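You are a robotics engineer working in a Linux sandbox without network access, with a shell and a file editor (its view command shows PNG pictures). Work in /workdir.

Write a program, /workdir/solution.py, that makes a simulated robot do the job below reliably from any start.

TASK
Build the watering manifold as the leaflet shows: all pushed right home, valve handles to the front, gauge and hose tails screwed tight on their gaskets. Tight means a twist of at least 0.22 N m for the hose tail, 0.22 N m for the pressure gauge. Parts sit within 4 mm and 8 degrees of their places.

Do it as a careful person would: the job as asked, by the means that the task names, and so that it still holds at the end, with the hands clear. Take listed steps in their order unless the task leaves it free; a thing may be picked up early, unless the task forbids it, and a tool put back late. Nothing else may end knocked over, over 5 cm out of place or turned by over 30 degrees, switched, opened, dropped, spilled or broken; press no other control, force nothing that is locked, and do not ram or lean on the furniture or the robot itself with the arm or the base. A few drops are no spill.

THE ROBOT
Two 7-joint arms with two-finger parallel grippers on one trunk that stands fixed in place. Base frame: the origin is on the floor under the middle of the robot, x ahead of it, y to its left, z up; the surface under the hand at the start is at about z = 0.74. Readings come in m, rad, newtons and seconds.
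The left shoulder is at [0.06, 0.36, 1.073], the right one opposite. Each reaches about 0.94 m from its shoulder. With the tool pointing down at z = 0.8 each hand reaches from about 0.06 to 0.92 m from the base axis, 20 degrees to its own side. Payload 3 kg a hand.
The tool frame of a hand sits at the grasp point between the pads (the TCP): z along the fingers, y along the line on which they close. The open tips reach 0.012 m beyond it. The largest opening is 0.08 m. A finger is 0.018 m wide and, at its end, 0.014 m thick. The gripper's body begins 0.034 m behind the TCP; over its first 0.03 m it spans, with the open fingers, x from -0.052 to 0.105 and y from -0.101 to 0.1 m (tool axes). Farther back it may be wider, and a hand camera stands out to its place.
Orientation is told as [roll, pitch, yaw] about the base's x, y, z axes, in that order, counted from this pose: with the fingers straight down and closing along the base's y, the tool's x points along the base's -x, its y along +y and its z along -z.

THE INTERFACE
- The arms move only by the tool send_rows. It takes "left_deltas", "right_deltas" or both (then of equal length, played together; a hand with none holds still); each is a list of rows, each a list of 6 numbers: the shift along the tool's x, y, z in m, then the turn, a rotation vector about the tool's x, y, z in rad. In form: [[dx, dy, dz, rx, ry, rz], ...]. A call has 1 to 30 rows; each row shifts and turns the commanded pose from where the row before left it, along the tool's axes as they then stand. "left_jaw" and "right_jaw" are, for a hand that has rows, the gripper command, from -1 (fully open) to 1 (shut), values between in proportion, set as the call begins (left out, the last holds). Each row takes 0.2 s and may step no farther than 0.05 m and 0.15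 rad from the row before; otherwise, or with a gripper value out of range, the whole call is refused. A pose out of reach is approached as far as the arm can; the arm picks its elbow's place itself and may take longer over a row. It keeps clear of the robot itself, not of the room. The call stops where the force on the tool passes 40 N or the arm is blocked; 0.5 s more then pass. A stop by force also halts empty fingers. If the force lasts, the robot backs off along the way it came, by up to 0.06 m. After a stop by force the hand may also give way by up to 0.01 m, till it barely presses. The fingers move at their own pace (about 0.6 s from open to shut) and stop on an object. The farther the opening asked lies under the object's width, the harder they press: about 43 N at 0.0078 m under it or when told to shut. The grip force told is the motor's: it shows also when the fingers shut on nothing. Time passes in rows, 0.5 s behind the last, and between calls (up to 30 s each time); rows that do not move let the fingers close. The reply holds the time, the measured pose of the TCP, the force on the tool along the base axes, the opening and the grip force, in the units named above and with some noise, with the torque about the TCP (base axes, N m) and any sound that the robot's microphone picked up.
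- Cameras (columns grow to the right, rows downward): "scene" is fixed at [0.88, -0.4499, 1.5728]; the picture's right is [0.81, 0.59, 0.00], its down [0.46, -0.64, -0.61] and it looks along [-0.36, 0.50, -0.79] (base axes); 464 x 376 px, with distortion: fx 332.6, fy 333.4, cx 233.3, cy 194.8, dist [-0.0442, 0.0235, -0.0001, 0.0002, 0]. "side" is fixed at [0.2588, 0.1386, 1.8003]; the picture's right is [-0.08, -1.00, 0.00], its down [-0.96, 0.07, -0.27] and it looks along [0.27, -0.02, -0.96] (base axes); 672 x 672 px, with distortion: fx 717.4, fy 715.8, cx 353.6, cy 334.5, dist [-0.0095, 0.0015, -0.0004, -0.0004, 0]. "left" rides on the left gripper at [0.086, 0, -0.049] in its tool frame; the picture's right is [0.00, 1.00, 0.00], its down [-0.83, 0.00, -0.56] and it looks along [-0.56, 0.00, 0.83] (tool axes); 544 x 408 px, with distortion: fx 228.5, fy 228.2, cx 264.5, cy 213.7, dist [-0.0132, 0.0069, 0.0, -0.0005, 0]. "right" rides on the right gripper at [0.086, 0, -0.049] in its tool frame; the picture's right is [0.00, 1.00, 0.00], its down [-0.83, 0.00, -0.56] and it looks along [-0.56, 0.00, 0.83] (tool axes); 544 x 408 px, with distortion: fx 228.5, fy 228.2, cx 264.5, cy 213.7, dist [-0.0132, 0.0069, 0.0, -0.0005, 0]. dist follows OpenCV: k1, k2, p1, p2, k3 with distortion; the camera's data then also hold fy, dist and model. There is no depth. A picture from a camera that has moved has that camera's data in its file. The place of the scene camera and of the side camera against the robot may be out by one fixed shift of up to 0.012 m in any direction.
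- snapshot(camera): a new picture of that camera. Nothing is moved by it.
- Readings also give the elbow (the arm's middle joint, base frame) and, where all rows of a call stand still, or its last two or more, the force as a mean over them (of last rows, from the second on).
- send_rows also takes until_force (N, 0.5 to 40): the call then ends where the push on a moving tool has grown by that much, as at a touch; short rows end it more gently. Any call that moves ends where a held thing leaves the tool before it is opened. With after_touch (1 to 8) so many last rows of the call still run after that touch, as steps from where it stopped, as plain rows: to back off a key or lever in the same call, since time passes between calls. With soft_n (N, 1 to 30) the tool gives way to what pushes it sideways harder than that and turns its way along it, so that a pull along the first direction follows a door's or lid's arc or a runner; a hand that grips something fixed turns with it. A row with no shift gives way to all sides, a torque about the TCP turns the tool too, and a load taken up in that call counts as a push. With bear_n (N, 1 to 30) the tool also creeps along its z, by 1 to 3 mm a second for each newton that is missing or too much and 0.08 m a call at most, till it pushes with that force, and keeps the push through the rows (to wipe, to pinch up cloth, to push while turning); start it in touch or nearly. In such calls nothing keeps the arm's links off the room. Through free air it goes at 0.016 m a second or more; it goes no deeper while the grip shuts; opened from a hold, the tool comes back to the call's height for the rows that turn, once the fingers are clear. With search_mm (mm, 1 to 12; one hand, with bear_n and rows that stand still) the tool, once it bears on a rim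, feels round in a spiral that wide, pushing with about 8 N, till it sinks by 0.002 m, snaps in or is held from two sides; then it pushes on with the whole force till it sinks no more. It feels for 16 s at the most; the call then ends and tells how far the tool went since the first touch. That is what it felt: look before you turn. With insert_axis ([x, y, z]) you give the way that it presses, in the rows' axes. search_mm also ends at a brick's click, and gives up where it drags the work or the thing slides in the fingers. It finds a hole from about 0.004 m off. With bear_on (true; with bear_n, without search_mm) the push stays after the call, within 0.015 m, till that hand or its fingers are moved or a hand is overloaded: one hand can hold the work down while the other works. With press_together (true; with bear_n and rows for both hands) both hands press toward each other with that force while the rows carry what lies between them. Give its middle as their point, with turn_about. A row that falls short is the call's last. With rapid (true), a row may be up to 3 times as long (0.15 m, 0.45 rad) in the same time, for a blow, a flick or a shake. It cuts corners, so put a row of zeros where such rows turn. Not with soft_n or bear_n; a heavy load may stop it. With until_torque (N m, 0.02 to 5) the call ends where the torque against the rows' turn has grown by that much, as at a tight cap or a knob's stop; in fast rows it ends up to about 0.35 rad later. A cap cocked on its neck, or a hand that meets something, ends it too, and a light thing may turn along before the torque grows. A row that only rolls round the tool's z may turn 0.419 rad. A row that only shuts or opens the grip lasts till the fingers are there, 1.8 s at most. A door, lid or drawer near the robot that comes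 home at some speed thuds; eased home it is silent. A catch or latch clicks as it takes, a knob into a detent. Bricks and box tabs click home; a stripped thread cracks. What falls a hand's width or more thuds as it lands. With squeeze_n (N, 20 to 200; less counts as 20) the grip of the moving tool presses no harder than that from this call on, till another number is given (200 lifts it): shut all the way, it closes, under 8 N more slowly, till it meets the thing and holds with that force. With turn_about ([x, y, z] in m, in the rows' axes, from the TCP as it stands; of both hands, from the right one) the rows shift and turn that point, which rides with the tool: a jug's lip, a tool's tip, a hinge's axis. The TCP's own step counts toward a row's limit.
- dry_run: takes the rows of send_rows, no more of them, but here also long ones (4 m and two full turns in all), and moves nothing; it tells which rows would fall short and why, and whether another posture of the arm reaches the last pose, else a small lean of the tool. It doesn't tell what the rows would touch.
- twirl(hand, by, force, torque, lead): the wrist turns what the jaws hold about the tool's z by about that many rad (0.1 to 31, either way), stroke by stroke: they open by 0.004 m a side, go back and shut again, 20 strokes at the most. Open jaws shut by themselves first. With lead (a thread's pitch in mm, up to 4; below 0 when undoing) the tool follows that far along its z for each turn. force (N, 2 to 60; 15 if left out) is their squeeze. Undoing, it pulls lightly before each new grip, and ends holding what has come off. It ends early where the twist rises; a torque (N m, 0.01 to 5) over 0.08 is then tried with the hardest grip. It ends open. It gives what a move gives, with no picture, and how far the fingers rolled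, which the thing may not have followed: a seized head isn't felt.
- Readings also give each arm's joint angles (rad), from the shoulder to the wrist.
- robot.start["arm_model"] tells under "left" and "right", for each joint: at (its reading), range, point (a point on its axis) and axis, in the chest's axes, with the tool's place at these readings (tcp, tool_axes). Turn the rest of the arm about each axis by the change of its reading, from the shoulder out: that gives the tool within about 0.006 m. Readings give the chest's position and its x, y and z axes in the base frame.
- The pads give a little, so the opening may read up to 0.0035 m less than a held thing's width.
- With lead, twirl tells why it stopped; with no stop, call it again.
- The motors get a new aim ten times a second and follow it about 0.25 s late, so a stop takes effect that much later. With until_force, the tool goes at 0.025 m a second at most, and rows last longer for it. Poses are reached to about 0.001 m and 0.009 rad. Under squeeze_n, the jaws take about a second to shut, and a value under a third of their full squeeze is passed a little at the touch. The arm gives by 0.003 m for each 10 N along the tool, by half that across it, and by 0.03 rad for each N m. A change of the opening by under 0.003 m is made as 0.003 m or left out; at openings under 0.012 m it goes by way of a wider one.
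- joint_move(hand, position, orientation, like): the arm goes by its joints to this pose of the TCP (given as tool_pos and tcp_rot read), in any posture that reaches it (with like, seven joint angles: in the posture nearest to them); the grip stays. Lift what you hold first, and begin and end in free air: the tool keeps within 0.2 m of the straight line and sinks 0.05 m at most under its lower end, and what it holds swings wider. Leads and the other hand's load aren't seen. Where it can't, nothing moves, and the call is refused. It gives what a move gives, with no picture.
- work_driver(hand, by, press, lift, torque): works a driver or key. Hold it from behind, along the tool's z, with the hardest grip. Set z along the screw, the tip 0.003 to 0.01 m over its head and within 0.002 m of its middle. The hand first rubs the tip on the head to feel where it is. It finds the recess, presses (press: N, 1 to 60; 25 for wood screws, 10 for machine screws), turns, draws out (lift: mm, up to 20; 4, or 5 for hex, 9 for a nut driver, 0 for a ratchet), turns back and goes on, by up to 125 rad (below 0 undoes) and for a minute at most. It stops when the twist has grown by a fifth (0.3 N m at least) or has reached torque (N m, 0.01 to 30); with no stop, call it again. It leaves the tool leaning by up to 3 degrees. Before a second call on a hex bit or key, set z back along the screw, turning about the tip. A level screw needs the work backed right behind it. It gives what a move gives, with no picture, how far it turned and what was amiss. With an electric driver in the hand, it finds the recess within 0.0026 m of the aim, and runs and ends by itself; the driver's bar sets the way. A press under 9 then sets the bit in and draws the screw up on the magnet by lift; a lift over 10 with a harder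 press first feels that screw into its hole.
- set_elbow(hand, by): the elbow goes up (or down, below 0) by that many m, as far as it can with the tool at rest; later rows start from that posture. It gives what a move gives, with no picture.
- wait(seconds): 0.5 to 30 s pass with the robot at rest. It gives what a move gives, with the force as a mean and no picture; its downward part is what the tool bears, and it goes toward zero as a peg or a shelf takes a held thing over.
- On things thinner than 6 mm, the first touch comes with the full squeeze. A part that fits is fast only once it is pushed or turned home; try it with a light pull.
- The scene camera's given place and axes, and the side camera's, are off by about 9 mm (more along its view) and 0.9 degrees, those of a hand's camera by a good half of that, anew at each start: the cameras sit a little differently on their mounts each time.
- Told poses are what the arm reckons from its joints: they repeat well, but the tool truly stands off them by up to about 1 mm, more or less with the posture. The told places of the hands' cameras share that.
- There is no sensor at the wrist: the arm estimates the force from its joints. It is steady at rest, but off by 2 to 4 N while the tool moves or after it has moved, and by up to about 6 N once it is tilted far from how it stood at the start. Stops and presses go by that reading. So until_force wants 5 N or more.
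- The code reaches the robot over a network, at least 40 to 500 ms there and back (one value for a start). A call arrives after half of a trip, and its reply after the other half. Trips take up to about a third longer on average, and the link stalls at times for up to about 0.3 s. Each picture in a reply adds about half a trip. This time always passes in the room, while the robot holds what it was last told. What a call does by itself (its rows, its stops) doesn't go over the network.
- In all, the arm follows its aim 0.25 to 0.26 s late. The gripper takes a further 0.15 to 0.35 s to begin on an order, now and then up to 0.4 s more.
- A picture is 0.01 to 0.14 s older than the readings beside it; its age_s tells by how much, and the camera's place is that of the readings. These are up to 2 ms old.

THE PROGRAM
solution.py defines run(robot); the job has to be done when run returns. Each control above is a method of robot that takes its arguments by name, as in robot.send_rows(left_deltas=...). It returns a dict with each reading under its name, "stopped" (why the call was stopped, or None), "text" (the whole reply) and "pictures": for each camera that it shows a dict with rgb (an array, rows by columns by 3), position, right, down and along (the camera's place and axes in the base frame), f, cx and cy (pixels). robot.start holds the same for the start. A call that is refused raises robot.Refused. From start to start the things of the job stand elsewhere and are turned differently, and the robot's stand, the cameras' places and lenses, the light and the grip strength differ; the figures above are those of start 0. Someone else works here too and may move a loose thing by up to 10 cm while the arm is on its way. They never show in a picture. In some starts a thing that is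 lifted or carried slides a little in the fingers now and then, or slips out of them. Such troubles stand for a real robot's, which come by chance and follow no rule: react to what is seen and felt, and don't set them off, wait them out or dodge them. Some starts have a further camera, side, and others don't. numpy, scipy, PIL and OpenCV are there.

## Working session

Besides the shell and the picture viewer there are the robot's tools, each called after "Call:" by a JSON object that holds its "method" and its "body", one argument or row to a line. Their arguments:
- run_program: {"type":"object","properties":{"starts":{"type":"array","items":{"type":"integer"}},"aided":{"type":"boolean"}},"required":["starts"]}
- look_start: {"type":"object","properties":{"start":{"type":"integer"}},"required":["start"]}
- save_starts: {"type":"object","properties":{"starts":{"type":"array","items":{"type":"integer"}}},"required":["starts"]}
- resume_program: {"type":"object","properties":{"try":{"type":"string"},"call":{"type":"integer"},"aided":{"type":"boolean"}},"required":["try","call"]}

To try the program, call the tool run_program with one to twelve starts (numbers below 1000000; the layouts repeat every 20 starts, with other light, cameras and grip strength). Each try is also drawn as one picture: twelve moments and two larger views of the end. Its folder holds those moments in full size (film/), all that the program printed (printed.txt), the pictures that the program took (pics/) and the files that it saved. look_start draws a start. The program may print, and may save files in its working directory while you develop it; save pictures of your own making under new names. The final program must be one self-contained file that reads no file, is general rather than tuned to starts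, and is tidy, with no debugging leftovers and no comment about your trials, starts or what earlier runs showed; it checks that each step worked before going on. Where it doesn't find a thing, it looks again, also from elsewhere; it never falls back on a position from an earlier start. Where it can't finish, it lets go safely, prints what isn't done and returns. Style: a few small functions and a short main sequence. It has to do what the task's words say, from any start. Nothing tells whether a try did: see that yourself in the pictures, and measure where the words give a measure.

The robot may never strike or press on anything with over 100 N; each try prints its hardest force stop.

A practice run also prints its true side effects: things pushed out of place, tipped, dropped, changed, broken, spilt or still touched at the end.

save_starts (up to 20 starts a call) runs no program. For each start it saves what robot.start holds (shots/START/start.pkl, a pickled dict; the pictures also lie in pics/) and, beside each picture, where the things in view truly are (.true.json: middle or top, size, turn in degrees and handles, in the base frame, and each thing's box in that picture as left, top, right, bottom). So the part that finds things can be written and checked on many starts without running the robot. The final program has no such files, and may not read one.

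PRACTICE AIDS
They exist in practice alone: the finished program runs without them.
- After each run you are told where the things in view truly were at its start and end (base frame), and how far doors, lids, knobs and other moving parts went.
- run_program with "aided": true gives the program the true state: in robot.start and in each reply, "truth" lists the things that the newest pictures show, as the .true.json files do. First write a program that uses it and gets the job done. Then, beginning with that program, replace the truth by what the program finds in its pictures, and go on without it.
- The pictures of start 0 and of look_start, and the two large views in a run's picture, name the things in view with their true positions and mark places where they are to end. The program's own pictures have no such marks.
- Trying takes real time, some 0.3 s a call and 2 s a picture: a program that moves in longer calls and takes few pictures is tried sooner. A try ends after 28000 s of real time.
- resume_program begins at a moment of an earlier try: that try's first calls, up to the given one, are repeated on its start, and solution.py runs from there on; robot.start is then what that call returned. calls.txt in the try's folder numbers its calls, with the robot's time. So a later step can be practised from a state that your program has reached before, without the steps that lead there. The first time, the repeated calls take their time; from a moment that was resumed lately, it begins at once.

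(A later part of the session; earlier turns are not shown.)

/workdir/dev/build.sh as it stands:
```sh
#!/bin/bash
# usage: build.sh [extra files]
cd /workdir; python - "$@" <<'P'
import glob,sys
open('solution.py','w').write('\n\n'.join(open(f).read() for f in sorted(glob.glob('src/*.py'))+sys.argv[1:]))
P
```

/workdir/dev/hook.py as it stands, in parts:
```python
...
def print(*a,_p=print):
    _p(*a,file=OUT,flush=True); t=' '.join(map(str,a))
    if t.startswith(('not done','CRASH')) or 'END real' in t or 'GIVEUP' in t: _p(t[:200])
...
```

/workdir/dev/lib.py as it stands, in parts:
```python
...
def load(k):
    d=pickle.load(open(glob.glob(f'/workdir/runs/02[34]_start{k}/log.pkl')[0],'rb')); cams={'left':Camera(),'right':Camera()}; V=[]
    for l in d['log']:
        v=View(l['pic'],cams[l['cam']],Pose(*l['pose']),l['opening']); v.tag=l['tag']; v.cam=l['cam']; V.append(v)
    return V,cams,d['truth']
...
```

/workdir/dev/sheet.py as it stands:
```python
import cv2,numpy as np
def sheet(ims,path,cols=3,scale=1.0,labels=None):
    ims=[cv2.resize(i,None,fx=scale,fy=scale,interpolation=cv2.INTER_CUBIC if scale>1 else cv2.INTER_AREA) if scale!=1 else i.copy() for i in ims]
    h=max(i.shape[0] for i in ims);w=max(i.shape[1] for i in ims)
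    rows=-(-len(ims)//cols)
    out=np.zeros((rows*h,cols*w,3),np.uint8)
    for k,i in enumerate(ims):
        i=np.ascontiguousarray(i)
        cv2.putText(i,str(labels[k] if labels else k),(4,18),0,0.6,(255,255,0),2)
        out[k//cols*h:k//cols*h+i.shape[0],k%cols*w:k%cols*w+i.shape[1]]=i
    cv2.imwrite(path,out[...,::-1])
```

```bash
cd /workdir; cat src/f_bench.py; cat src/e_find.py
```

```text
# ---------------------------------------------------------------- the table and what stands on it

# The parts in the leaflet's order, each with its place on the manifold.
LEAFLET = [('stop end', frame(y=-0.194, z=0.036, yaw=deg(-90), pitch=deg(90))),
           *[('riser', frame(y=y, z=0.055)) for y in SOCKETS],
           *[(name, frame(y=y, z=0.101, yaw=np.pi)) for name, y in zip((*VALVES, 'adaptor'), SOCKETS)],
           *[('gasket', frame(y=y, z=z)) for y, z in zip(SOCKETS, (0.165, 0.165, 0.165, 0.139))],
           *[('hose tail', frame(y=y, z=0.1665)) for y in SOCKETS[:3]],
           ('gauge', frame(y=SOCKETS[3], z=0.1405))]
DULL = ('adaptor', 'stop end', 'gasket')
SURE, LIKELY = 1.8, 1.5  # ratings of a guess


class Bench:
    """The two arms and what is known about the table: its fixtures, the parts, and clutter that is in the way."""

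    def __init__(self, robot):
        readings = dict(robot.start)
        self.arms = [Arm(robot, name, readings) for name in ('left', 'right')]
        self.fixtures, self.parts, self.surveys, self.calibrated = [], [], 0, False
        self.clutter = self.spots = np.zeros((0, 3))

    def other(self, arm):
        return self.arms[arm is self.arms[0]]

    def loose(self, name=None):
        return [part for part in self.parts if not part.fitted and name in (None, part.name)]

    def points(self, without=()):
        """Points on everything that a hand could touch."""
        return np.vstack([self.clutter] + [thing.skin for thing in self.fixtures + self.parts if thing not in without])

    def find_fixtures(self, evidence, known=()):
        """Finds the manifold, unless it is known, and the strip of pegs, roughly."""
        found = list(known)
        for name, yaws in (('manifold', range(-20, 21, 2)), ('peg strip', range(-90, 90, 4)))[len(found):]:
            _, thing = next(evidence.candidates(name, [frame(z=TABLE, yaw=deg(yaw)) for yaw in yaws], found), (0, None))
            if thing is None:
                raise Trouble(f'the {name} is not in sight')
            found.append(thing)
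        self.fixtures = found

    def doubts(self, evidence):
        """No part is sought out of reach, and few lie off the table or on a large thing such as the leaflet."""
        fixed = evidence.near(np.vstack([thing.skin for thing in self.fixtures]), 0.03)
        large = distance_transform_edt(~(evidence.bare | fixed)) * evidence.CELL > 0.04
        large[:, [0, -1]] = ~evidence.bare[:, [0, -1]]
        reached = evidence.near(np.array([arm.linkage.points[0] for arm in self.arms]), 0.8)
        return 0.3 * evidence.near(evidence.ground[large], 0.06) + ~reached

    def find_parts(self, evidence, views):
        """Finds the loose parts: gaskets on pegs, then parts on the table, on a board or leaning, bright ones first."""
        rings = [Thing('gasket', self.fixtures[1].pose @ peg) for peg in PEGS]
        self.parts = [part for part in self.parts if part.mounted]
        self.parts += [ring for ring in rings if darkness(ring, views) > 0.4]
        wanted = Counter(name for name, _ in LEAFLET) - Counter(part.name for part in self.parts)
        evidence.doubt, guesses = self.doubts(evidence), []
        for (level, leaning), dull in itertools.product(((0, False), (0.01, False), (0.003, True)), (False, True)):
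            names = [name for name, count in wanted.items() if count and dull == (name in DULL)]
            for name in names:
                guesses += search(name, wanted[name], evidence, views, self.fixtures + self.parts, level, leaning)
            for rating, thing in sorted(guesses, key=lambda guess: -guess[0]):
                enough = LIKELY if leaning and thing.name in names else SURE
                if rating > enough and wanted[thing.name] and not any(overlap(thing, part) for part in self.parts):
                    thing.vague = rating < SURE and thing.pose.tilt > 0.1 and thing.name != 'gasket'
                    wanted[thing.name] -= 1
                    self.parts.append(thing)

    def map_table(self, evidence):
        """Notes the spots of bare table. Whatever else hides the table is clutter, as tall as a leaning leaflet."""
        ground, empty, bare = evidence.ground, evidence.empty, evidence.bare
        self.spots, self.clutter = ground[distance_transform_edt(bare) * evidence.CELL > 0.05][::7], np.zeros((0, 3))
        hidden = np.maximum.accumulate(bare, axis=0) & ~bare & ~evidence.near(self.points(), 0.03)
        hidden = cv2.morphologyEx(hidden.astype(np.uint8), cv2.MORPH_OPEN, np.ones((5, 5)))
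        slope = 0.05 + 1.8 * cv2.dilate(np.cumsum(hidden, axis=0) * evidence.CELL, np.ones((1, 21)))
        heights = hidden * np.where(empty.any(0), empty.argmax(0) * evidence.CELL + 0.01, np.minimum(slope, 0.28))
        shell = [(heights > z) & (cv2.erode(heights, np.ones((7, 7))) < z + 0.012) for z in np.arange(24) * 0.012]
        self.clutter = np.vstack([ground[::3, ::3][layer[::3, ::3]] + UP * k * 0.012 for k, layer in enumerate(shell)])


def darkness(ring, views):
    """How much darker a gasket's place is than the wood beside it, in the median view."""
    angles = np.arange(24) * np.pi / 12
    circle = np.c_[np.cos(angles), np.sin(angles), 0 * angles]
    shares = []
    for view in views:
        if view.shows(ring.pose @ (circle * 0.02)).all():
            own, peg = [np.median(view.sample(view.rgb, view.project(ring.pose @ (circle * radius + UP * 0.001))))
                        for radius in (0.015, 0.006)]
            shares.append(1 - own / max(peg, 1))
    return np.median(shares) if shares else 0
# ---------------------------------------------------------------- finding things

@dataclass(eq=False)
class Thing:
    name: str
    pose: Pose
    mounted: bool = False  # on the manifold, finished or not
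    fitted: bool = False
    vague: bool = False  # it is not sure how it lies

    @property
    def shape(self):
        return SHAPES[self.name]

    @property
    def middle(self):
        return self.pose @ self.shape.inside.mean(0)

    @property
    def skin(self):
        return self.pose @ self.shape.skin


class Evidence:
    """For each small cell of the space over the table: how much of each paint the views see in it."""
    CELL, LOW, COUNT, RIM = 0.004, np.array([0.16, -0.68, TABLE + 0.002]), (200, 365, 21), 70

    def __init__(self, views):
        self.doubt = 0.0  # for each spot: what is taken off the score of anything that seems to be there
        self.ground = self.LOW + np.moveaxis(np.indices((*self.COUNT[:2], 1)), 0, -1)[:, :, 0] * self.CELL
        layers = []
        for level in range(self.COUNT[2]):
            points, seen, count = self.ground + UP * level * self.CELL, 0, 0.3
            for view in views:
                pixels = view.project(points)
                shown = view.sample(view.open_view(), pixels)[..., None]
                seen, count = seen + shown * view.sample(view.paints(), pixels), count + shown
            layers.append(np.moveaxis(seen / count, -1, 0))
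        self.paint = np.pad(np.stack(layers, 1), [(0, 0), (0, 0), (self.RIM,) * 2, (self.RIM,) * 2])
        self.paint[HUES['table']] = np.minimum(self.paint[HUES['table']] / 0.3, 1)  # a few views prove a cell empty
        self.empty = self.paint[HUES['table'], :, self.RIM:-self.RIM, self.RIM:-self.RIM] > 0.5
        _, patches = cv2.connectedComponents(self.empty[0].astype(np.uint8))
        self.bare = patches == np.bincount(patches[self.empty[0]], minlength=1).argmax()

    def near(self, points, distance):
        """The spots that have one of those points over them, give or take that distance."""
        return cKDTree(points[:, :2]).query(self.ground[..., :2], distance_upper_bound=distance)[0] < distance

    def mean(self, points, colours):
        """The mean of those paints at those points, for each shift of the points over the table."""
        cells = np.round((points - UP * self.LOW[2]) / self.CELL).astype(int) + [self.RIM, self.RIM, 0]
        kept = (points[:, 2] > TABLE) & (cells[:, 2] < self.COUNT[2])
        return sum(self.paint[colour, z, x:x + self.COUNT[0], y:y + self.COUNT[1]]
                   for (x, y, z), colour in zip(cells[kept], colours[kept])) / kept.sum()

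    def scores(self, shape, pose):
        own, beside = [self.mean(pose @ points, shape.colours(points)) for points in (shape.inside, shape.around)]
        hollow, free = [self.mean(pose @ points, np.full(len(points), HUES['table']))
                        for points in (shape.inside, shape.around)]
        solid = shape is not SHAPES['gasket']
        return own - 0.4 * beside + 0.5 * solid * (free - hollow) - self.doubt

    def candidates(self, name, poses, others):
        """Likely places for such a thing that are clear of the others, with their scores, the best first."""
        close, peaks, tried = distance_transform_edt(~self.bare) * self.CELL < 0.06, [], []
        for pose in poses:
            scores = close * (self.scores(SHAPES[name], pose) - 0.1 * (pose.axis[2] < 0.9))
            tops = (scores > 0.2) & (scores == cv2.dilate(scores, np.ones((7, 7))))
            peaks += [(score, spot, pose) for score, spot in zip(scores[tops], self.ground[tops] * [1, 1, 0])]
        for score, spot, pose in sorted(peaks, key=lambda peak: -peak[0]):
            if not any(np.abs(spot - other).max() < 0.014 and pose.axis @ axis > 0.85 for other, axis in tried):
                tried.append((spot, pose.axis))
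                thing = Thing(name, pose.moved(spot))
                if not any(overlap(thing, other) for other in others):
                    yield score, thing
            if len(tried) == 200:
                return


def overlap(thing, other):
    """Whether the thing takes the other's space. A gasket is so thin that much of it is close to what it lies on."""
    shared = np.mean(other.shape.distance(other.pose.inverse() @ thing.pose @ thing.shape.inside) < 0.001)
    return shared > (0.45 if thing.name == 'gasket' else 0.08)


def likeness(thing, views):
    """The share of a thing's place that has the thing's colours in the views."""
    points, shares = thing.pose @ thing.shape.inside, []
    for view in views:
        paints = view.sample(view.paints(), view.project(points))
        shares += list(paints[np.arange(len(points)), thing.shape.colours(thing.shape.inside)][view.shows(points)])
    return np.mean(shares) if shares else 0.0


def resting_poses(name, leaning):
    """The ways in which a part may rest on the table, or lean on something, with its middle over the origin."""
    shape, yaws = SHAPES[name], deg(np.arange(0, 360, 30))
    attitudes = [(0, 0), *LYING[name.split()[-1]]]
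    if leaning:
        attitudes = itertools.product(range(30, 180, 20), range(0, 360, 45 if 'valve' in name else 360))
    poses = [frame(yaw=yaw, pitch=deg(tilt)) @ frame(yaw=deg(roll))
             for tilt, roll in attitudes for yaw in (yaws if tilt % 180 or 'valve' in name else [0])]
    return [grounded(shape, pose.moved(-(pose @ shape.inside.mean(0)))) for pose in poses]


def grounded(shape, pose):
    return pose.moved(UP * (TABLE - (pose @ shape.edges[:, :3])[:, 2].min()))


def nudged(pose, values):
    """The pose after a shift and a turn about its own origin, in base axes."""
    return Pose(pose.pos + values[:3], turn(values[3:]) @ pose.rot)


def calibrate(arm, views, things):
    """Finds how the arm's camera sits on its mount, and with it the true places of things that stand on the table."""
    def place(values):
        arm.camera.mount = values[:6]
        return [nudged(thing.pose, np.r_[x, y, 0, 0, 0, yaw])
                for thing, (x, y, yaw) in zip(things, values[6:].reshape(-1, 3))]

    spread = np.r_[[0.01] * 3, [0.006] * 3, [0.008, 0.008, 0.04] * len(things)]
    values, met = fit_edges(views, [thing.shape for thing in things], place, np.r_[arm.camera.mount, 0 * spread[6:]],
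                            spread, (14, 11, 8, 6, 4, 3, 2, 1.5, 1.5))
    for thing, pose in zip(things, place(values)):
        thing.pose = pose
    return met


def refine(thing, views, reaches=(4, 3, 2, 1.5), spread=(0.004, 0.004, 0, 0, 0, 0.3)):
    """Lays a thing on the edges in the views that show it best. Returns the share of its contours that was met."""
    def place(values):
        return [Pose(middle + values[:3], turn(values[3:])) @ thing.pose.moved(-middle)]

    def remoteness(view):
        return np.linalg.norm(view.pose.pos - middle) + (not view.shows(thing.middle[None])[0])

    upright = thing.pose.axis[2] > 0.9
    middle = thing.pose.pos if upright else thing.middle
    spread = np.multiply(spread, [1, 1, 1, 1, 1, thing.name.endswith(('valve', 'strip')) or not upright])
    values, met = fit_edges(sorted(views, key=remoteness)[:6], [thing.shape], place, np.zeros(6), spread, reaches)
    thing.pose = place(values)[0]
    return met


def search(name, count, evidence, views, others, level, leaning):
    """Rated guesses for count such parts at that level over the table."""
    others, poses = list(others), [pose.moved(UP * level) for pose in resting_poses(name, leaning)]
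    for score, thing in itertools.islice(evidence.candidates(name, poses, others), 50 if leaning else count + 6):
        met = 0 if leaning else refine(thing, views)
        plain = thing.pose.tilt < 0.1 and score + 2 * met > 2
        if plain:
            others.append(thing)
        else:
            tipped = replace(thing)
            freely = refine(tipped, views, (8, 6, 4, 3, 2, 1.5), (0.004, 0.004, 0.004, 0.15, 0.15, 0.3))
            if freely > met + 0.1:
                thing, met = tipped, freely
        if name not in VALVES or name == max(VALVES, key=lambda valve: likeness(Thing(valve, thing.pose), views)):
            yield score + 2 * met, thing
            count -= plain
        if not count:
            return
```

```bash
cd /workdir; for f in runs/0[4-8]*_start*/full.txt; do awk -v f=$(basename $(dirname $f)) '/cost [0-9.]+ tilts/{last=$3" "$4" "$5" "$6} /TEST DROP/{td=NR} /left the tool/{ if(!(td && NR-td<4)) print f, last, "|", $1,$5,$6,$7,$8, $(NF-14),$(NF-13),$(NF-12),$(NF-11)} /slipped out/{print f,"    ->OUT"}' $f; done | cut -c1-150 | tail -90
```

```text
042_start0  | 717 [508.4 50.4 767.6] F -2.2] w 0.0338 stopped
042_start0  | 970 [502.5 -13.1 763.2] F -0.3] w 0.0332 stopped
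042_start11  | 276 [500.1 184. 763.8] F 0.4] w 0.0335 stopped
042_start11  | 293 [500.3 184.8 769. ] -0.8] w 0.034 stopped
042_start11  | 601 [502.9 121.1 768.9] F -1.1] w 0.0338 stopped
042_start11  | 648 [502.7 121.8 772.8] F -1.1] w 0.034 stopped
042_start11  | 797 [503.6 57.3 771.5] F -1.0] w 0.0335 stopped
042_start11  | 842 [504.5 56.9 773.9] F -1.3] w 0.0337 stopped
042_start11  | 1052 [506.3 -9.4 769. ] -0.1] w 0.0337 stopped
042_start7  | 132 [466.7 57.2 767.2] F -0.5] w 0.0333 stopped
042_start7  | 311 [466.5 56.5 767.2] F -1.4] w 0.0335 stopped
042_start7  | 488 [465.3 -6.8 770.6] F -1.0] w 0.034 stopped
042_start7  | 580 [465.1 -5.3 768.1] F -1.6] w 0.0335 stopped
042_start7  | 642 [465.6 -4.3 770.4] F -2.3] w 0.0338 stopped
042_start7  | 907 [464. -66.7 767.2] F -1.2] w 0.0335 stopped
042_start7  | 1098 [ 462.6 -130.3 767.5] -3.0] w 0.0335 stopped
042_start7  | 1214 [ 462.5 -128.8 768.2] -1.9] w 0.0333 stopped
042_start7  | 1265 [ 463.9 -127.8 771.2] -2.4] w 0.0335 stopped
042_start9  | 239 [551.7 135.5 771.9] F 0.3] w 0.0335 stopped
042_start9  | 384 [556.7 69.6 763.7] F -0.3] w 0.0332 stopped
042_start9  | 401 [556.2 70.1 767.6] F -0.7] w 0.0337 stopped
042_start9  | 444 [555.6 69.2 767.1] F -0.4] w 0.0439 stopped
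042_start9  | 514 [556.4 70. 773.5] F -0.7] w 0.0337 stopped
042_start9  | 575 [556.9 70.2 767.4] F -1.1] w 0.0338 stopped
042_start9  | 659 [556.1 69.7 771.5] F -0.9] w 0.0335 stopped
042_start9  | 709 [556.3 69.9 773.4] F 0.1] w 0.0337 stopped
042_start9  | 784 [561.7 5.3 763.6] F 1.6] w 0.0333 stopped
042_start9  | 791 [560.5 5.2 764. ] 0.3] w 0.0333 stopped
042_start9  | 991 [561.6 6.8 768.6] F 1.1] w 0.0338 stopped
042_start9  | 1224 [566.8 -56. 774.8] F 0.5] w 0.0335 stopped
043_start1 shift_aside adaptor left grasp | 1426 [ 455.3 -190.9 990.9] row 1 (left hand):
043_start1 shift_aside adaptor left grasp | fitting left hand did not hand): the held thing
043_start1 lay_gasket gasket left pinch | 1634 [554.2 276.7 765.7] F 0.7] w 0.0329 stopped
043_start1 lay_gasket gasket left pinch | 1677 [554.6 276.9 765.5] F 1.0] w 0.033 stopped
043_start11 lay_gasket gasket left pinch | 1973 [497.6 141.2 765.8] F 0.2] w 0.0332 stopped
043_start11 lay_gasket gasket left pinch | 2298 [498.3 204.6 765.7] F 0.1] w 0.0333 stopped
043_start11 lay_gasket gasket left pinch | 3162 [500.3 74.2 765.5] F 0.5] w 0.0332 stopped
043_start4 shift_aside riser right grasp | 543 [731.6 71.4 884.7] F 0.6] w 0.0 stopped
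043_start4 shift_aside riser right grasp | fitting right hand did not hand): the held thing
043_start4 lay_gasket gasket left pinch | 1821 [529.9 45.6 765.6] F 0.5] w 0.0331 stopped
043_start8 shift_aside riser left grasp | 549 [ 420.3 -135.8 879.4] stopped in row 3
043_start8 shift_aside riser left grasp | fitting left hand did not hand): the held thing
043_start8 shift_aside riser right grasp | 632 [ 397.3 -233. 939.4] stopped in row 20
043_start8 shift_aside riser right grasp | fitting right hand was stopped hand): the held thing
043_start8 lay_gasket gasket right pinch | 1728 [404. 130.3 765.1] F 2.0] w 0.033 stopped
043_start8 lay_gasket gasket right pinch | 1948 [404.4 129.7 765.7] F 1.2] w 0.0332 stopped
043_start8 lay_gasket gasket right pinch | 2095 [399.3 194.9 765.5] F 1.4] w 0.033 stopped
044_start11  | 501 [503.4 120.3 765.6] F 0.8] w 0.034 stopped
044_start4  | 686 [523.6 171.7 770.9] F -1.1] w 0.0334 stopped
045_start13  | 724 [443.6 19.2 765.5] F -1.1] w 0.0336 stopped
045_start13  | 833 [445.5 -45.9 766.1] F -1.6] w 0.0333 stopped
046_start7  | 287 [465.6 -4.2 765.8] F 0.3] w 0.0338 stopped
047_start22 push_on riser right tilt | 173 [650.8 12.6 899.4] F -0.4] w 0.0012 stopped
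047_start22 push_on riser right tilt | fitting right hand did not hand): the held thing
047_start22 screw_on hose tail right | 1794 [527.4 -84.9 969.9] F 0.0 stopped in row
047_start22 screw_on hose tail right | fitting the right hand was hand): the held thing
058_start27 push_on blue valve right | 383 [403.4 339.6 889.8] F -0.2] w 0.0 stopped
058_start27 push_on blue valve right | fitting the right hand did hand): the held thing
064_start47 lay_gasket gasket right tilt | 701 [464.7 -73.6 765.9] F 1.2] w 0.0332 stopped
067_start34 shift_aside gauge right tilt | 111 [ 507.3 -299. 806.4] -0.9] w 0.0337 stopped
067_start34 shift_aside gauge right tilt | 215 [ 506.6 -299.1 880.5] -1.4] w 0.0389 stopped
067_start36 push_on adaptor left tilt | 504 [ 395.5 -163.4 871. 0.2] w 0.0272 stopped
068_start37 push_on red valve left | 283 [676.8 262.7 924.4] F -1.5] w 0.018 stopped
068_start37     ->OUT
068_start39 push_on riser left tilt | 279 [620.9 284. 898.7] F 0.4] w 0.0 stopped
068_start39     ->OUT
068_start39 push_on red valve left | 516 [558.1 449. 890.1] F -0.2] w 0.026 stopped
068_start39     ->OUT
069_start23 push_on blue valve left | 352 [588.7 350.4 902.3] F -0.6] w 0.0 stopped
069_start23     ->OUT
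069_start37 push_on riser left tilt | 178 [493.7 445.1 900.5] F -0.2] w 0.0 stopped
069_start37     ->OUT
069_start37 lay_gasket gasket left tilt | 566 [457.8 81.3 765.3] F 0.5] w 0.0332 stopped
069_start37 lay_gasket gasket left tilt | 573 [457.7 81.2 766.3] F -1.4] w 0.0329 stopped
069_start37 screw_on hose tail right | 796 [ 440.6 -444.5 986.7] 0.0 stopped in row
069_start37     ->OUT
069_start37 shift_aside hose tail left | 1086 [ 394.7 -175. 1080.1] 0.0 stopped in row
069_start37     ->OUT
069_start38 screw_on gauge left tilt | 1826 [ 608. 292.4 1017.3] 0.026 stopped in row
069_start38     ->OUT
069_start39 screw_on hose tail right | 1428 [ 582.5 -240.3 1006.6] 0.0047 stopped in row
069_start39     ->OUT
070_start28 lay_gasket gasket right tilt | 560 [403.8 131.4 765.8] F -2.8] w 0.033 stopped
070_start37 set_on hose tail right | 723 [518.4 117.3 969.1] F 0.0 stopped in row
070_start37     ->OUT
070_start39 shift_aside adaptor left tilt | 112 [568.9 -67.5 869.5] F 0.0] w 0.0 stopped
070_start39     ->OUT
074_start28 main gasket right tilt | 781 [398.7 196. 765.8] F -0.5] w 0.033 stopped
081_start41 set_on hose tail left | 1073 [527.2 -61.3 871.2] F -0.3] w 0.0253 stopped
081_start41     ->OUT
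```

```bash
cd /workdir; sed -n 1,153p src/b_shapes.py
```

```text
# ---------------------------------------------------------------- shapes of the parts

class Turned:
    """A turned solid, given by its section: (radius, height) corners in mm, anticlockwise."""
    CELL, MARGIN, SIDES = 0.00025, 0.02, 32

    def __init__(self, colour, section, place=frame()):
        self.colour, self.place = colour, place
        self.section = np.array(section) / 1000
        self.low = self.section[:, 1].min() - self.MARGIN
        cells = (self.section - [0, self.low]) / self.CELL
        solid = np.zeros((cells.max(0) + self.MARGIN / self.CELL).astype(int)[::-1], np.uint8)
        cv2.fillPoly(solid, [np.round(cells).astype(np.int32)], 1)
        outside, inside = distance_transform_edt(1 - solid), distance_transform_edt(solid)
        self.depth = (outside - np.maximum(inside - 1, 0)) * self.CELL
        reach, top = self.section.max(0)
        self.corners = place @ list(itertools.product((-reach, reach), (-reach, reach), (self.low + self.MARGIN, top)))

    def distance(self, points):
        p = self.place.inverse() @ points
        cells = np.stack([p[..., 2] - self.low, np.hypot(p[..., 0], p[..., 1])]) / self.CELL
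        return map_coordinates(self.depth, cells, order=0, mode='nearest')

    def edges(self):
        """Rows of point, direction, the normals of the two faces that meet there, and sharpness."""
        def spun(vector, shift=0.0):
            angle = (np.arange(self.SIDES) + shift) * 2 * np.pi / self.SIDES
            return np.c_[vector[0] * np.cos(angle), vector[0] * np.sin(angle), np.full(self.SIDES, vector[1])]

        steps = np.roll(self.section, -1, 0) - self.section
        normals = unit(steps[:, ::-1] * [1, -1])
        rows = []
        for corner, step, normal, before in zip(self.section, steps, normals, np.roll(normals, 1, 0)):
            if corner[0] > 0 and before[0] * normal[1] > before[1] * normal[0]:
                rows.append((spun(corner), spun([1, 0], self.SIDES / 4), spun(before), spun(normal),
                             before @ normal < 0.6))
            count = int(abs(step[1]) / 0.003) if corner[0] > 0 else 0
            for part in (np.arange(count) + 0.5) / max(count, 1):
                rows.append((spun(corner + part * step), spun(unit(step)), spun(normal, -0.5), spun(normal, 0.5), 0))
        rot = self.place.rot.T
        return np.vstack([np.c_[self.place @ p, t @ rot, a @ rot, b @ rot, np.full(self.SIDES, sharp)]
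                          for p, t, a, b, sharp in rows])


class Slab:
    """A box between two corners in mm."""

    def __init__(self, colour, low, high):
        self.colour, self.corners = colour, np.array([low, high]) / 1000

    def distance(self, points):
        beyond = np.maximum(self.corners[0] - points, points - self.corners[1])
        return np.linalg.norm(np.maximum(beyond, 0), axis=-1) + np.minimum(beyond.max(-1), 0)

    def edges(self):
        rows, middle, half = [], self.corners.mean(0), np.ptp(self.corners, axis=0) / 2
        for along, first, second in ((X, Y, UP), (X, -Y, UP), (Y, X, UP), (Y, -X, UP)):
            for step in np.arange(0.003 - half @ along, half @ along, 0.005):
                rows.append(np.r_[middle + half * (first + second) + step * along, along, first, second, 1])
        return np.array(rows)


class Shape:
    """Coloured pieces, with their edges and with sample points inside, on and around them."""

    def __init__(self, *pieces):
        self.pieces = pieces
        self.edges = np.vstack([piece.edges() for piece in pieces])
        corners = np.vstack([piece.corners for piece in pieces])
        spans = zip(corners.min(0) - 0.012, corners.max(0) + 0.012)
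        grid = np.stack(np.meshgrid(*[np.arange(a, b, 0.003) for a, b in spans]), -1)
        grid += np.random.default_rng(0).uniform(-0.0015, 0.0015, grid.shape)
        depth = self.distance(grid)
        beside = np.minimum.accumulate(depth, axis=2) > 0.005

        def some(chosen, count):
            return np.random.default_rng(0).permutation(grid[chosen])[:count]

        inner, hues = (depth < -0.0005) & (depth > -0.008), self.colours(grid)
        self.inside = np.vstack([some(inner & (hues == hue), 90) for hue in np.unique(hues[inner])])
        self.around, self.skin = some(beside & (depth < 0.01), 150), some((depth < 0.0002) & (depth > -0.002), 1500)

    def colours(self, points):
        """The paint of the piece that is nearest to each point."""
        nearest = np.argmin([piece.distance(points) for piece in self.pieces], axis=0)
        return np.array([HUES[piece.colour] for piece in self.pieces])[nearest]

    def distance(self, points):
        return np.min([piece.distance(points) for piece in self.pieces], axis=0)

    def contour(self, eye):
        """Points and directions of the outline and the creases that are seen from eye."""
        sight = unit(eye - self.edges[:, :3])
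        first, second = [(self.edges[:, k:k + 3] * sight).sum(1) > 0 for k in (6, 9)]
        shown = (first != second) | (first & (self.edges[:, 12] > 0))
        edges, sight = self.edges[shown], sight[shown]
        rays = edges[:, None, :3] + sight[:, None] * np.geomspace(0.0005, 0.08, 24)[:, None]
        edges = edges[self.distance(rays).min(1) > -0.0005]
        return edges[:, :3], edges[:, 3:6]


def tube(colour, radius, low, high, bore=0.0, place=frame()):
    mouth = [(bore, high), (bore, high - 2), (0, high - 2)] if bore else [(0, high)]
    return Turned(colour, [(0, low), (radius, low), (radius, high), *mouth], place)


def valve(colour):
    body = [(0, 0), (15.7, 0), (15.7, 15), (19.2, 24), (20.5, 31), (20.7, 44), (19.5, 52), (17.8, 62), (13, 62),
            (13, 76), (8.8, 76), (8.8, 74), (0, 74)]
    return Shape(Turned('grey', body), tube(colour, 11.3, 18, 30.5, place=frame(z=0.0375, pitch=deg(90))),
                 tube(colour, 5.8, 13.5, 65, place=frame(x=0.0355)))


# Log colour of each paint against the table's: the two ends of its run of (red/green, blue/green),
# the spread beside that run, and the range of its lightness.
PAINTS = {
    'table': ((-0.12, -0.09), (0.07, 0.045), 0.035, (-1.5, 0.8)),
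    'white': ((0.19, 0.1), (0.29, 0.24), 0.035, (-0.7, 1.5)),
    'grey': ((0.08, 0.17), (0.24, 0.33), 0.04, (-1.1, 0.3)),
    'black': ((0.15, 0.15), (0.4, 0.05), 0.12, (-3.0, -1.4)),
    'wood': ((0.44, 0.0), (0.52, -0.19), 0.045, (-0.8, 0.8)),
    'orange': ((0.95, -0.2), (1.2, -1.0), 0.11, (-1.4, 0.6)),
    'red': ((1.1, 0.12), (1.8, 0.05), 0.11, (-1.4, 0.6)),
    'yellow': ((0.46, -0.38), (0.45, -2.4), 0.08, (-1.4, 0.6)),
    'blue': ((-0.05, 0.6), (-0.33, 0.95), 0.11, (-1.4, 0.6)),
}
HUES = {name: k for k, name in enumerate(PAINTS)}
VALVES = ('red valve', 'blue valve', 'yellow valve')
SOCKETS = (0.1425, 0.0475, -0.0475, -0.1425)  # along the manifold, from the brass end
PEGS = [frame(y=y, z=0.0207) for y in (0.0975, 0.0325, -0.0325, -0.0975)]
PIPE = frame(z=0.036, yaw=deg(90), pitch=deg(90))
SHAPES = {
    'manifold': Shape(tube('grey', 15.7, -189, 190, place=PIPE), tube('white', 13, -216, -189, place=PIPE),
                      tube('yellow', 17.6, 190, 210.5, place=PIPE), Slab('wood', (-40, -199.5, 0), (40, 199.5, 11.7)),
                      *[tube('grey', 15.7, 36, 82.5, 13.1, frame(y=y)) for y in SOCKETS]),
    'peg strip': Shape(Slab('wood', (-30, -130, 0), (30, 130, 8)),
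                       *[tube('wood', radius, -12.7, top, place=peg)
                         for peg in PEGS for radius, top in ((12.3, 1), (16.3, -1.8))]),
    'stop end': Shape(Turned('grey', [(13.2, 0), (15.8, 0), (15.8, 24.5), (14, 27.5), (0, 27.5), (0, 24), (13.2, 24)])),
    'riser': Shape(tube('white', 13, 0, 70, 10.4)),
    'red valve': valve('red'),
    'blue valve': valve('blue'),
    'yellow valve': valve('yellow'),
    'adaptor': Shape(tube('grey', 15.7, 0, 22), tube('grey', 17.8, 22, 36), tube('grey', 13, 36, 50, 8.8)),
    'gasket': Shape(Turned('black', [(15 + 2.4 * np.cos(a), 2 * np.sin(a)) for a in np.arange(8) * np.pi / 4])),
    'hose tail': Shape(Turned('orange', [(13.7, 0), (16.8, 0), (16.8, 15), (7.8, 15), (7.9, 36), (7.1, 42.6),
                                         (4.6, 42.6), (4.6, 12), (13.7, 12)])),
    'gauge': Shape(tube('yellow', 16.8, 0, 16), tube('black', 24.9, 23.5, 43.7), tube('white', 22.7, 40, 44)),
}
# Tilt and roll, in degrees, of the parts that have fallen over.
LYING = {'end': [(90, 0), (180, 0)], 'riser': [(90, 0)], 'valve': [(90, 70), (90, 0), (90, -70)],
         'adaptor': [(90, 0), (180, 0)], 'gasket': [(18, 0), (35, 0), (60, 0), (90, 0)], 'tail': [(112, 0)],
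         'gauge': [(70, 0), (180, 0)]}
```

```bash
cd /workdir; ls runs/081_start41 runs/081_start41/film; sed -n 615,628p runs/081_start41/calls.txt | cut -c1-200; cat dev/resume.sh; cat dev/drop.py; cat /tmp/cfg.py; cat /tmp/show.py
```

```text
runs/081_start41:
calls.txt
film
film.png
full.txt
log.pkl
pics
printed.txt
solution.py
state00.pkl
state01.pkl
state02.pkl
state03.pkl
state04.pkl
state05.pkl
state06.pkl
state07.pkl
state08.pkl
state09.pkl
state10.pkl
state11.pkl
state12.pkl
state13.pkl
state14.pkl
state15.pkl

runs/081_start41/film:
00_0s.png
01_49s.png
02_126s.png
03_204s.png
04_317s.png
05_492s.png
06_675s.png
07_878s.png
08_1117s.png
09_1393s.png
10_1726s.png
11_2086s.png
615 1064.0 s send_rows
616 1064.2 s snapshot
617 1065.3 s send_rows
618 1067.9 s send_rows
619 1069.7 s send_rows
620 1069.8 s snapshot
621 1071.6 s send_rows
622 1073.0 s send_rows
623 1074.3 s send_rows
624 1077.2 s send_rows
625 1078.2 s send_rows
626 1080.0 s send_rows
627 1080.9 s send_rows
628 1082.1 s send_rows
#!/bin/bash
# usage: resume.sh run_dir step [last]
cd /workdir; python - "$@" <<'P'
import sys,pickle
d,k=sys.argv[1],int(sys.argv[2]); last=int(sys.argv[3]) if len(sys.argv)>3 else 17
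s=pickle.load(open(f'{d}/state{k:02d}.pkl','rb')); print('resume at call',s['calls'])
open('/tmp/res.py','w').write(f'''
def main(robot):
    bench=restore(robot,'/workdir/{d}/state{k:02d}.pkl')
    for name,place in LEAFLET[{k}:{last}]: fit(bench,name,place)
    pickle.dump(state(bench),open('state{last:02d}.pkl','wb'))
''')
P
dev/build.sh dev/hook.py /tmp/res.py
DROP={'rng':None,'left':None,'done':set(),'n':0}
_follow=Arm.follow
def follow(s,poses,opening=None,**o):
    plan=s.load
    if plan and DROP['left'] is not None and DROP['plan'] is plan and not plan.thing.mounted:
        for k,p in enumerate(poses):
            prev=poses[k-1] if k else s.aim; phase=DROP['phase']; d=np.linalg.norm((p.pos-plan.seat().pos)[:2]); up=p.pos[2]-(plan.thing.pose@plan.grip).pos[2]
            hit=up>DROP['left'] if phase==0 else (up>0.05 and d<DROP['left']) if phase==1 else d<0.002 and up>0.03
            if hit:
                DROP['left']=None
                if k: _follow(s,poses[:k],opening,**o)
                _follow(s,poses[k:k+3],min(float(s.read('width'))+0.012,0.08)); P('SAY DROP',plan.thing.name,'phase',phase,s.pose.pos*1000); s.jaws(0); s.readings['stopped']='TEST DROP'; return False
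    return _follow(s,poses,opening,**o)
Arm.follow=follow
_take2=take
def take(bench,plan):
    if DROP['rng'] is None: DROP['rng']=np.random.default_rng(int(bench.fixtures[0].pose.pos[0]*1e6)%10000+SEED)
    step=sum(p.fitted for p in bench.parts); r=DROP['rng']; DROP['left']=None
    if caller()!='shift_aside' and step not in DROP['done']:
        DROP['done'].add(step)
        if r.random()<RATE(step):
            ph=r.choice(3,p=[0.45,0.35,0.2]); DROP.update(phase=ph,plan=plan,left=r.uniform(0.03,0.13) if ph==0 else r.uniform(0.1,0.9)*np.linalg.norm((plan.thing.pose.pos-plan.goal.pos)[:2]))
    G['who']=caller(); _take2(bench,plan)
_fit2=fit
def fit(bench,name,place):
    try: _fit2(bench,name,place)
    except Trouble as t:
        P('SAY GIVEUP',t); GAVE.append(place.pos[1])
        if name=='stop end':
            bench.parts=[p for p in bench.parts if p.name!=name]+[Thing(name,bench.fixtures[0].pose@place,True,True)]
GAVE=[]
def main(robot):
    bench=Bench(robot); G['bench']=bench; persist(bench,'finding the parts',lambda:survey(bench))
    for name,place in LEAFLET[:LAST]:
        if place.pos[1] not in GAVE: fit(bench,name,place)
    for arm in bench.arms: park(bench,arm)
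SEED=0; LAST=17; RATE=lambda step:0.45
import sys,pickle,cv2,numpy as np
sys.path.insert(0,'/workdir/dev')
from sheet import sheet
L=pickle.load(open(f'/workdir/runs/{sys.argv[1]}/log.pkl','rb'))
ims=[]
for k in map(int,sys.argv[2:]):
    im=cv2.imdecode(L[k]['png'],1); im=np.clip(im*(150/np.percentile(im,80)),0,255).astype(np.uint8).copy()
    cv2.putText(im,f"v{k} {L[k]['cam']} {L[k]['tag']}",(5,18),0,0.6,(255,255,0),2); ims.append(im)
while len(ims)%3: ims.append(ims[0]*0)
cv2.imwrite('/workdir/v/a.png',np.vstack([np.hstack(ims[i:i+3]) for i in range(0,len(ims),3)])[...,::-1])
```

```bash
cd /workdir; python /tmp/show.py 081_start41 75 77 81 83; grep -h "TEST DROP" runs/*/full.txt | wc -l; grep -H -A0 "TEST DROP" runs/*/full.txt | grep -i tail | cut -c1-200
```

```text
23
runs/043_start1/full.txt:fitting the hose tail: the left hand was stopped on its way: TEST DROP
runs/043_start1/full.txt:fitting the hose tail: the right hand was stopped on its way: TEST DROP
runs/043_start11/full.txt:fitting the hose tail: the left hand was stopped on its way: TEST DROP
runs/043_start8/full.txt:fitting the hose tail: the left hand was stopped on its way: TEST DROP
```

View /workdir/v/a.png

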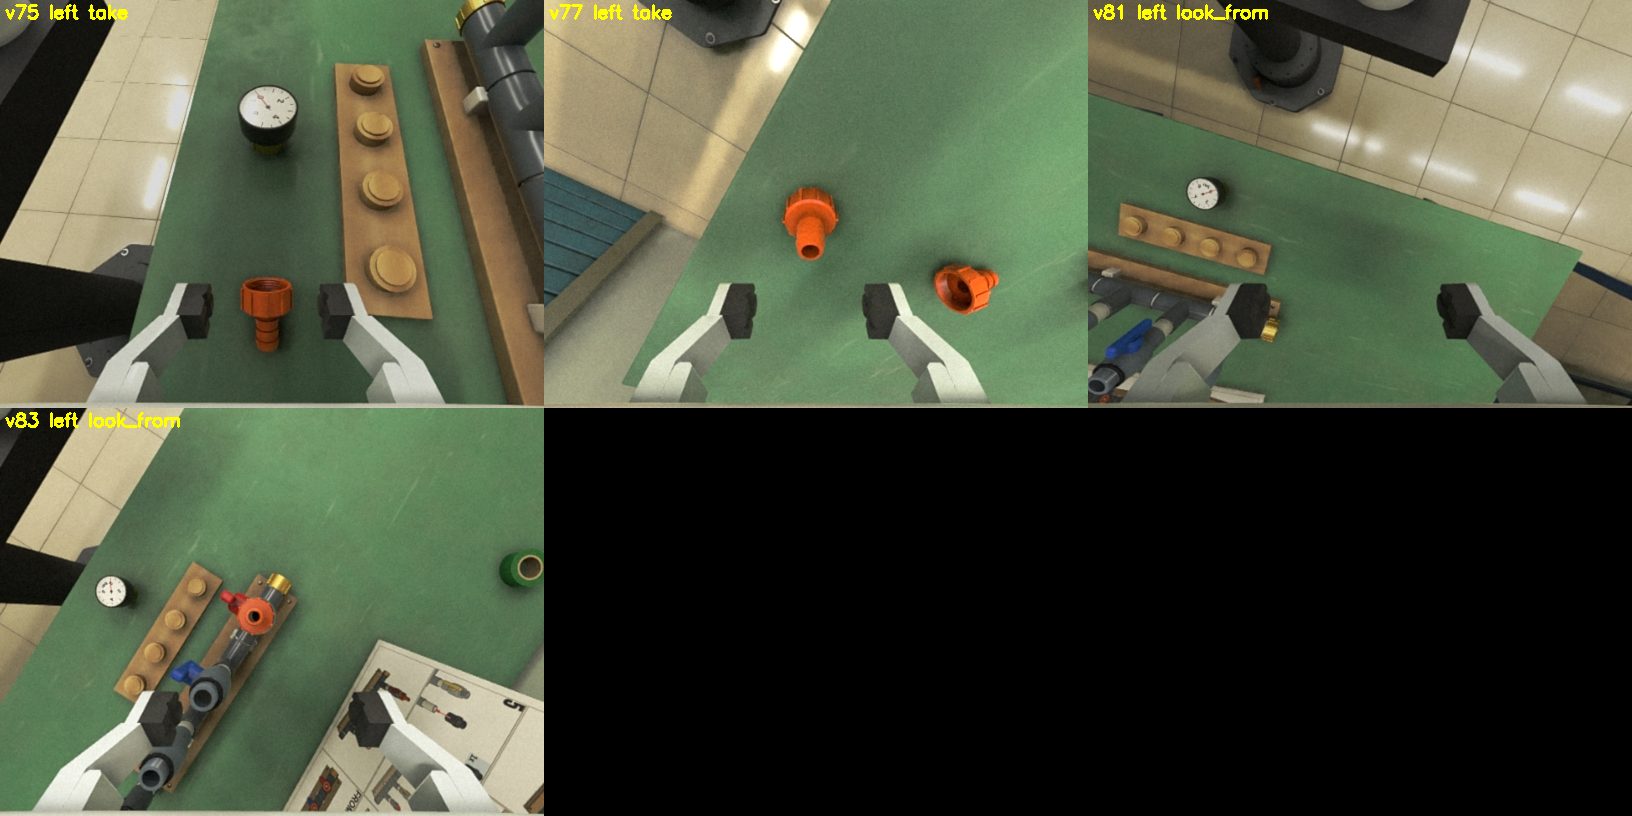

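View /workdir/runs/081_start41/film/08_1117s.png

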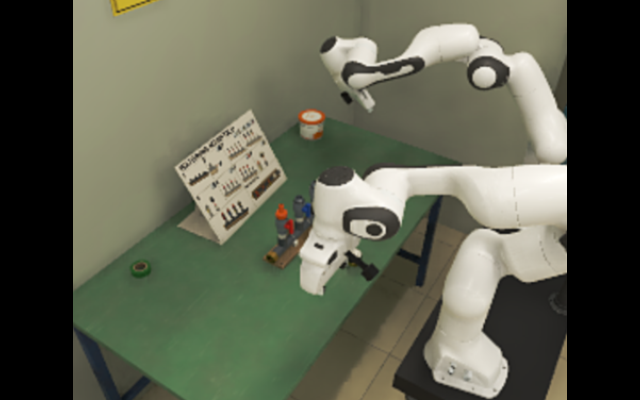

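```bash
cd /workdir; sed -n 80,140p dev/hook.py; python - <<'P'
import pickle
L=pickle.load(open('/workdir/runs/081_start41/log.pkl','rb'))
for t in L[78]['truth']: print(t)
P
```

```text
def steady_grip(arm):
    G['sg']=_sg(arm)
    if not 0.5<G['sg']<1.7: P('      pinch w %.4f F %.1f'%(arm.read('width'),G['sg']))
    return G['sg']
_cal=calibrate
def calibrate(arm,views,things):
    m=_cal(arm,views,things); P('cal',arm.name,len(views),'met %.2f'%m,arm.camera.mount*1000,things[0].pose.pos*1000); return m
_survey=survey
def survey(bench):
    G['bench']=bench; _survey(bench); P('survey',len(bench.parts),['%s %s t%d %s'%(p.name,p.middle*1000,np.degrees(p.pose.tilt),true(p.name,p.middle)) for p in bench.loose() if abs(np.degrees(p.pose.tilt)-112)>0.01 if p.pose.tilt>0.03 or abs(p.pose.pos[2]-(0.7607 if p.name=='gasket' else 0.74))>0.001],'v%d'%(len(LOG)-10))
_fit1=fit
def fit(bench,name,place):
    pickle.dump(state(bench),open('state%02d.pkl'%sum(p.fitted for p in bench.parts),'wb')); P('STEP',sum(p.fitted for p in bench.parts),name)
    _fit1(bench,name,place)
def state(b):
    return dict(calls=G['calls'],fix=[(t.name,t.pose.pos,t.pose.rot) for t in b.fixtures],parts=[(t.name,t.pose.pos,t.pose.rot,t.fitted) for t in b.parts],clutter=b.clutter,spots=b.spots,cams=[(a.camera.mount,a.camera.green) for a in b.arms],model=b.arms[0].readings['arm_model'])
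def restore(robot,path):
    d=pickle.load(open(path,'rb')); robot.start.setdefault('arm_model',d['model']); b=Bench(robot); G['bench']=b; G['calls']=d['calls']
    b.fixtures=[Thing(n,Pose(p,r)) for n,p,r in d['fix']]; b.parts=[Thing(n,Pose(p,r),f,f) for n,p,r,f in d['parts']]; b.clutter,b.spots=d['clutter'],d['spots']; b.surveys=1; b.calibrated=True
    for a,(m,g) in zip(b.arms,d['cams']): a.camera.mount,a.camera.green=m,g
    return b
main=run
def run(robot):
    t0=time.time()
    try: main(Spy(robot))
    except Exception as e: print('CRASH',repr(e)[:300],' < '.join('%s:%d'%(f.name,f.lineno) for f in traceback.extract_tb(e.__traceback__)[::-1]))
    finally: pickle.dump(LOG,open('log.pkl','wb')); P('END real %.0f'%(time.time()-t0))
{'name': 'white riser', 'centre': [0.668, 0.008, 0.83], 'size': [0.026, 0.026, 0.07], 'yaw': 30.0, 'tilt': 0, 'foot_top_z': [0.795, 0.865]}
{'name': 'red outlet valve', 'centre': [0.657, 0.292, 0.879], 'size': [0.041, 0.062, 0.076], 'yaw': -90.0, 'tilt': 0, 'foot_top_z': [0.841, 0.917]}
{'name': 'black gasket', 'centre': [0.668, 0.293, 0.905], 'size': [0.034, 0.034, 0.004], 'yaw': -75.0, 'tilt': 0, 'foot_top_z': [0.903, 0.906]}
{'name': 'white riser', 'centre': [0.668, 0.197, 0.83], 'size': [0.026, 0.026, 0.07], 'yaw': -165.0, 'tilt': 0, 'foot_top_z': [0.795, 0.865]}
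{'name': 'blue outlet valve', 'centre': [0.657, 0.197, 0.879], 'size': [0.041, 0.062, 0.076], 'yaw': -90.0, 'tilt': 0, 'foot_top_z': [0.841, 0.917]}
{'name': 'black gasket', 'centre': [0.668, 0.102, 0.905], 'size': [0.034, 0.034, 0.004], 'yaw': -135.0, 'tilt': 0, 'foot_top_z': [0.903, 0.907]}
{'name': 'white riser', 'centre': [0.668, 0.102, 0.83], 'size': [0.026, 0.026, 0.07], 'yaw': -90.0, 'tilt': 0, 'foot_top_z': [0.795, 0.865]}
{'name': 'yellow outlet valve', 'centre': [0.657, 0.103, 0.879], 'size': [0.041, 0.062, 0.076], 'yaw': -92.0, 'tilt': 0, 'foot_top_z': [0.841, 0.917]}
{'name': 'black gasket', 'centre': [0.667, 0.007, 0.879], 'size': [0.034, 0.034, 0.004], 'yaw': -90.0, 'tilt': 0, 'foot_top_z': [0.877, 0.88]}
{'name': 'white riser', 'centre': [0.668, 0.293, 0.83], 'size': [0.026, 0.026, 0.07], 'yaw': -75.0, 'tilt': 0, 'foot_top_z': [0.795, 0.865]}
{'name': 'threaded adaptor', 'centre': [0.668, 0.007, 0.866], 'size': [0.037, 0.037, 0.05], 'yaw': -129.0, 'tilt': 0, 'foot_top_z': [0.841, 0.891]}
{'name': 'black gasket', 'centre': [0.668, 0.197, 0.905], 'size': [0.034, 0.034, 0.004], 'yaw': -105.0, 'tilt': 0, 'foot_top_z': [0.903, 0.907]}
{'name': 'grey stop end', 'centre': [0.668, -0.059, 0.776], 'size': [0.032, 0.032, 0.028], 'yaw': 0.0, 'tilt': 90, 'foot_top_z': [0.754, 0.798]}
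{'name': 'hose tail', 'centre': [0.668, 0.292, 0.928], 'size': [0.035, 0.035, 0.043], 'yaw': -32.0, 'tilt': 0, 'foot_top_z': [0.906, 0.949]}
{'name': 'hose tail', 'centre': [0.422, -0.143, 0.762], 'size': [0.035, 0.035, 0.043], 'yaw': 109.0, 'tilt': 0, 'foot_top_z': [0.74, 0.783]}
{'name': 'hose tail', 'centre': [0.564, -0.121, 0.754], 'size': [0.035, 0.035, 0.043], 'yaw': 31.0, 'tilt': 112, 'foot_top_z': [0.73, 0.778]}
```

```bash
cd /workdir; cat > solution.py <<'P'
import numpy as np
def run(robot):
    print('t0',robot.start['t'],robot.start['left_tool_pos'],robot.start['left_width'],[ (t['centre'],t['tilt'],t['yaw']) for t in robot.start.get('truth',[]) if t['name']=='hose tail'])
    for k in range(10):
        r=robot.snapshot(camera='left')
        print(r.get('t'),[(t['centre'],t['tilt'],t['yaw']) for t in r['truth'] if t['name']=='hose tail' and t['centre'][2]<0.92])
P
```

```text
(no output)
```

Call:
{"method": "resume_program", "body": {
  "try": "081_start41",
  "call": 623,
  "aided": true
}}

```text
start 41: the program ran to its end; ended at 1077 s after 10 calls; force stops 0; side effects: none; picture: runs/082_start41/film.png
truly, at the start (base frame, m): white riser middle [0.579, 0.435, 0.775], turned 105.0 degrees; red outlet valve middle [0.803, 0.438, 0.778], turned -119.0 degrees; black gasket middle [0.554, 0.276, 0.761], turned -90.0 degrees; white riser middle [0.756, 0.289, 0.775], turned -179.0 degrees; blue outlet valve middle [0.592, 0.489, 0.778], turned 92.0 degrees; black gasket middle [0.554, 0.211, 0.761], turned -90.0 degrees; white riser middle [0.412, 0.27, 0.775], turned -59.0 degrees; yellow outlet valve middle [0.458, 0.36, 0.778], turned 144.0 degrees; black gasket middle [0.554, 0.146, 0.761], turned -90.0 degrees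; white riser middle [0.539, 0.358, 0.775], turned -54.0 degrees; threaded adaptor middle [0.569, -0.05, 0.765], turned -144.0 degrees; black gasket middle [0.555, 0.081, 0.761], turned -90.0 degrees; grey stop end middle [0.458, -0.097, 0.754], turned 175.0 degrees; hose tail middle [0.464, 0.116, 0.761], turned -121.0 degrees; hose tail middle [0.467, 0.042, 0.754], turned -85.0 degrees; hose tail middle [0.564, -0.121, 0.754], turned 31.0 degrees
truly, at the end (base frame, m): white riser middle [0.668, 0.008, 0.83], turned 30.0 degrees; red outlet valve middle [0.657, 0.292, 0.879], turned -90.0 degrees; black gasket middle [0.668, 0.293, 0.905], turned -75.0 degrees; white riser middle [0.668, 0.197, 0.83], turned -165.0 degrees; blue outlet valve middle [0.657, 0.197, 0.879], turned -90.0 degrees; black gasket middle [0.668, 0.102, 0.905], turned -135.0 degrees; white riser middle [0.668, 0.102, 0.83], turned -90.0 degrees; yellow outlet valve middle [0.657, 0.103, 0.879], turned -92.0 degrees; black gasket middle [0.667, 0.007, 0.879], turned -90.0 degrees; white riser middle [0.668, 0.293, 0.83], turned -75.0 degrees; threaded adaptor middle [0.668, 0.007, 0.866], turned -129.0 degrees; black gasket middle [0.668, 0.197, 0.905], turned -105.0 degrees; grey stop end middle [0.668, -0.059, 0.776], turned 0.0 degrees; hose tail middle [0.668, 0.292, 0.928], turned -32.0 degrees; hose tail middle [0.164, -0.076, 0.06], turned 107.0 degrees; hose tail middle [0.564, -0.121, 0.754], turned 31.0 degrees
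t0 1074.3 [0.5271, -0.0613, 0.871] 0.0253 [([0.668, 0.292, 0.928], 0, -32.0), ([0.379, -0.08, 0.769], 73, 104.0), ([0.564, -0.121, 0.754], 112, 31.0)]
None [([0.328, -0.075, 0.72], 32, 124.0), ([0.564, -0.121, 0.754], 112, 31.0)]
None [([0.228, -0.067, 0.269], 122, 83.0), ([0.564, -0.121, 0.754], 112, 31.0)]
None [([0.164, -0.08, 0.06], 104, 106.0), ([0.564, -0.121, 0.754], 112, 31.0)]
None [([0.165, -0.076, 0.06], 115, 105.0), ([0.564, -0.121, 0.754], 112, 31.0)]
None [([0.164, -0.076, 0.06], 112, 106.0), ([0.564, -0.121, 0.754], 112, 31.0)]
None [([0.164, -0.076, 0.06], 112, 106.0), ([0.564, -0.121, 0.754], 112, 31.0)]
None [([0.164, -0.076, 0.06], 112, 106.0), ([0.564, -0.121, 0.754], 112, 31.0)]
None [([0.164, -0.076, 0.06], 112, 106.0), ([0.564, -0.121, 0.754], 112, 31.0)]
None [([0.164, -0.076, 0.06], 112, 107.0), ([0.564, -0.121, 0.754], 112, 31.0)]
None [([0.164, -0.076, 0.06], 112, 107.0), ([0.564, -0.121, 0.754], 112, 31.0)]
```

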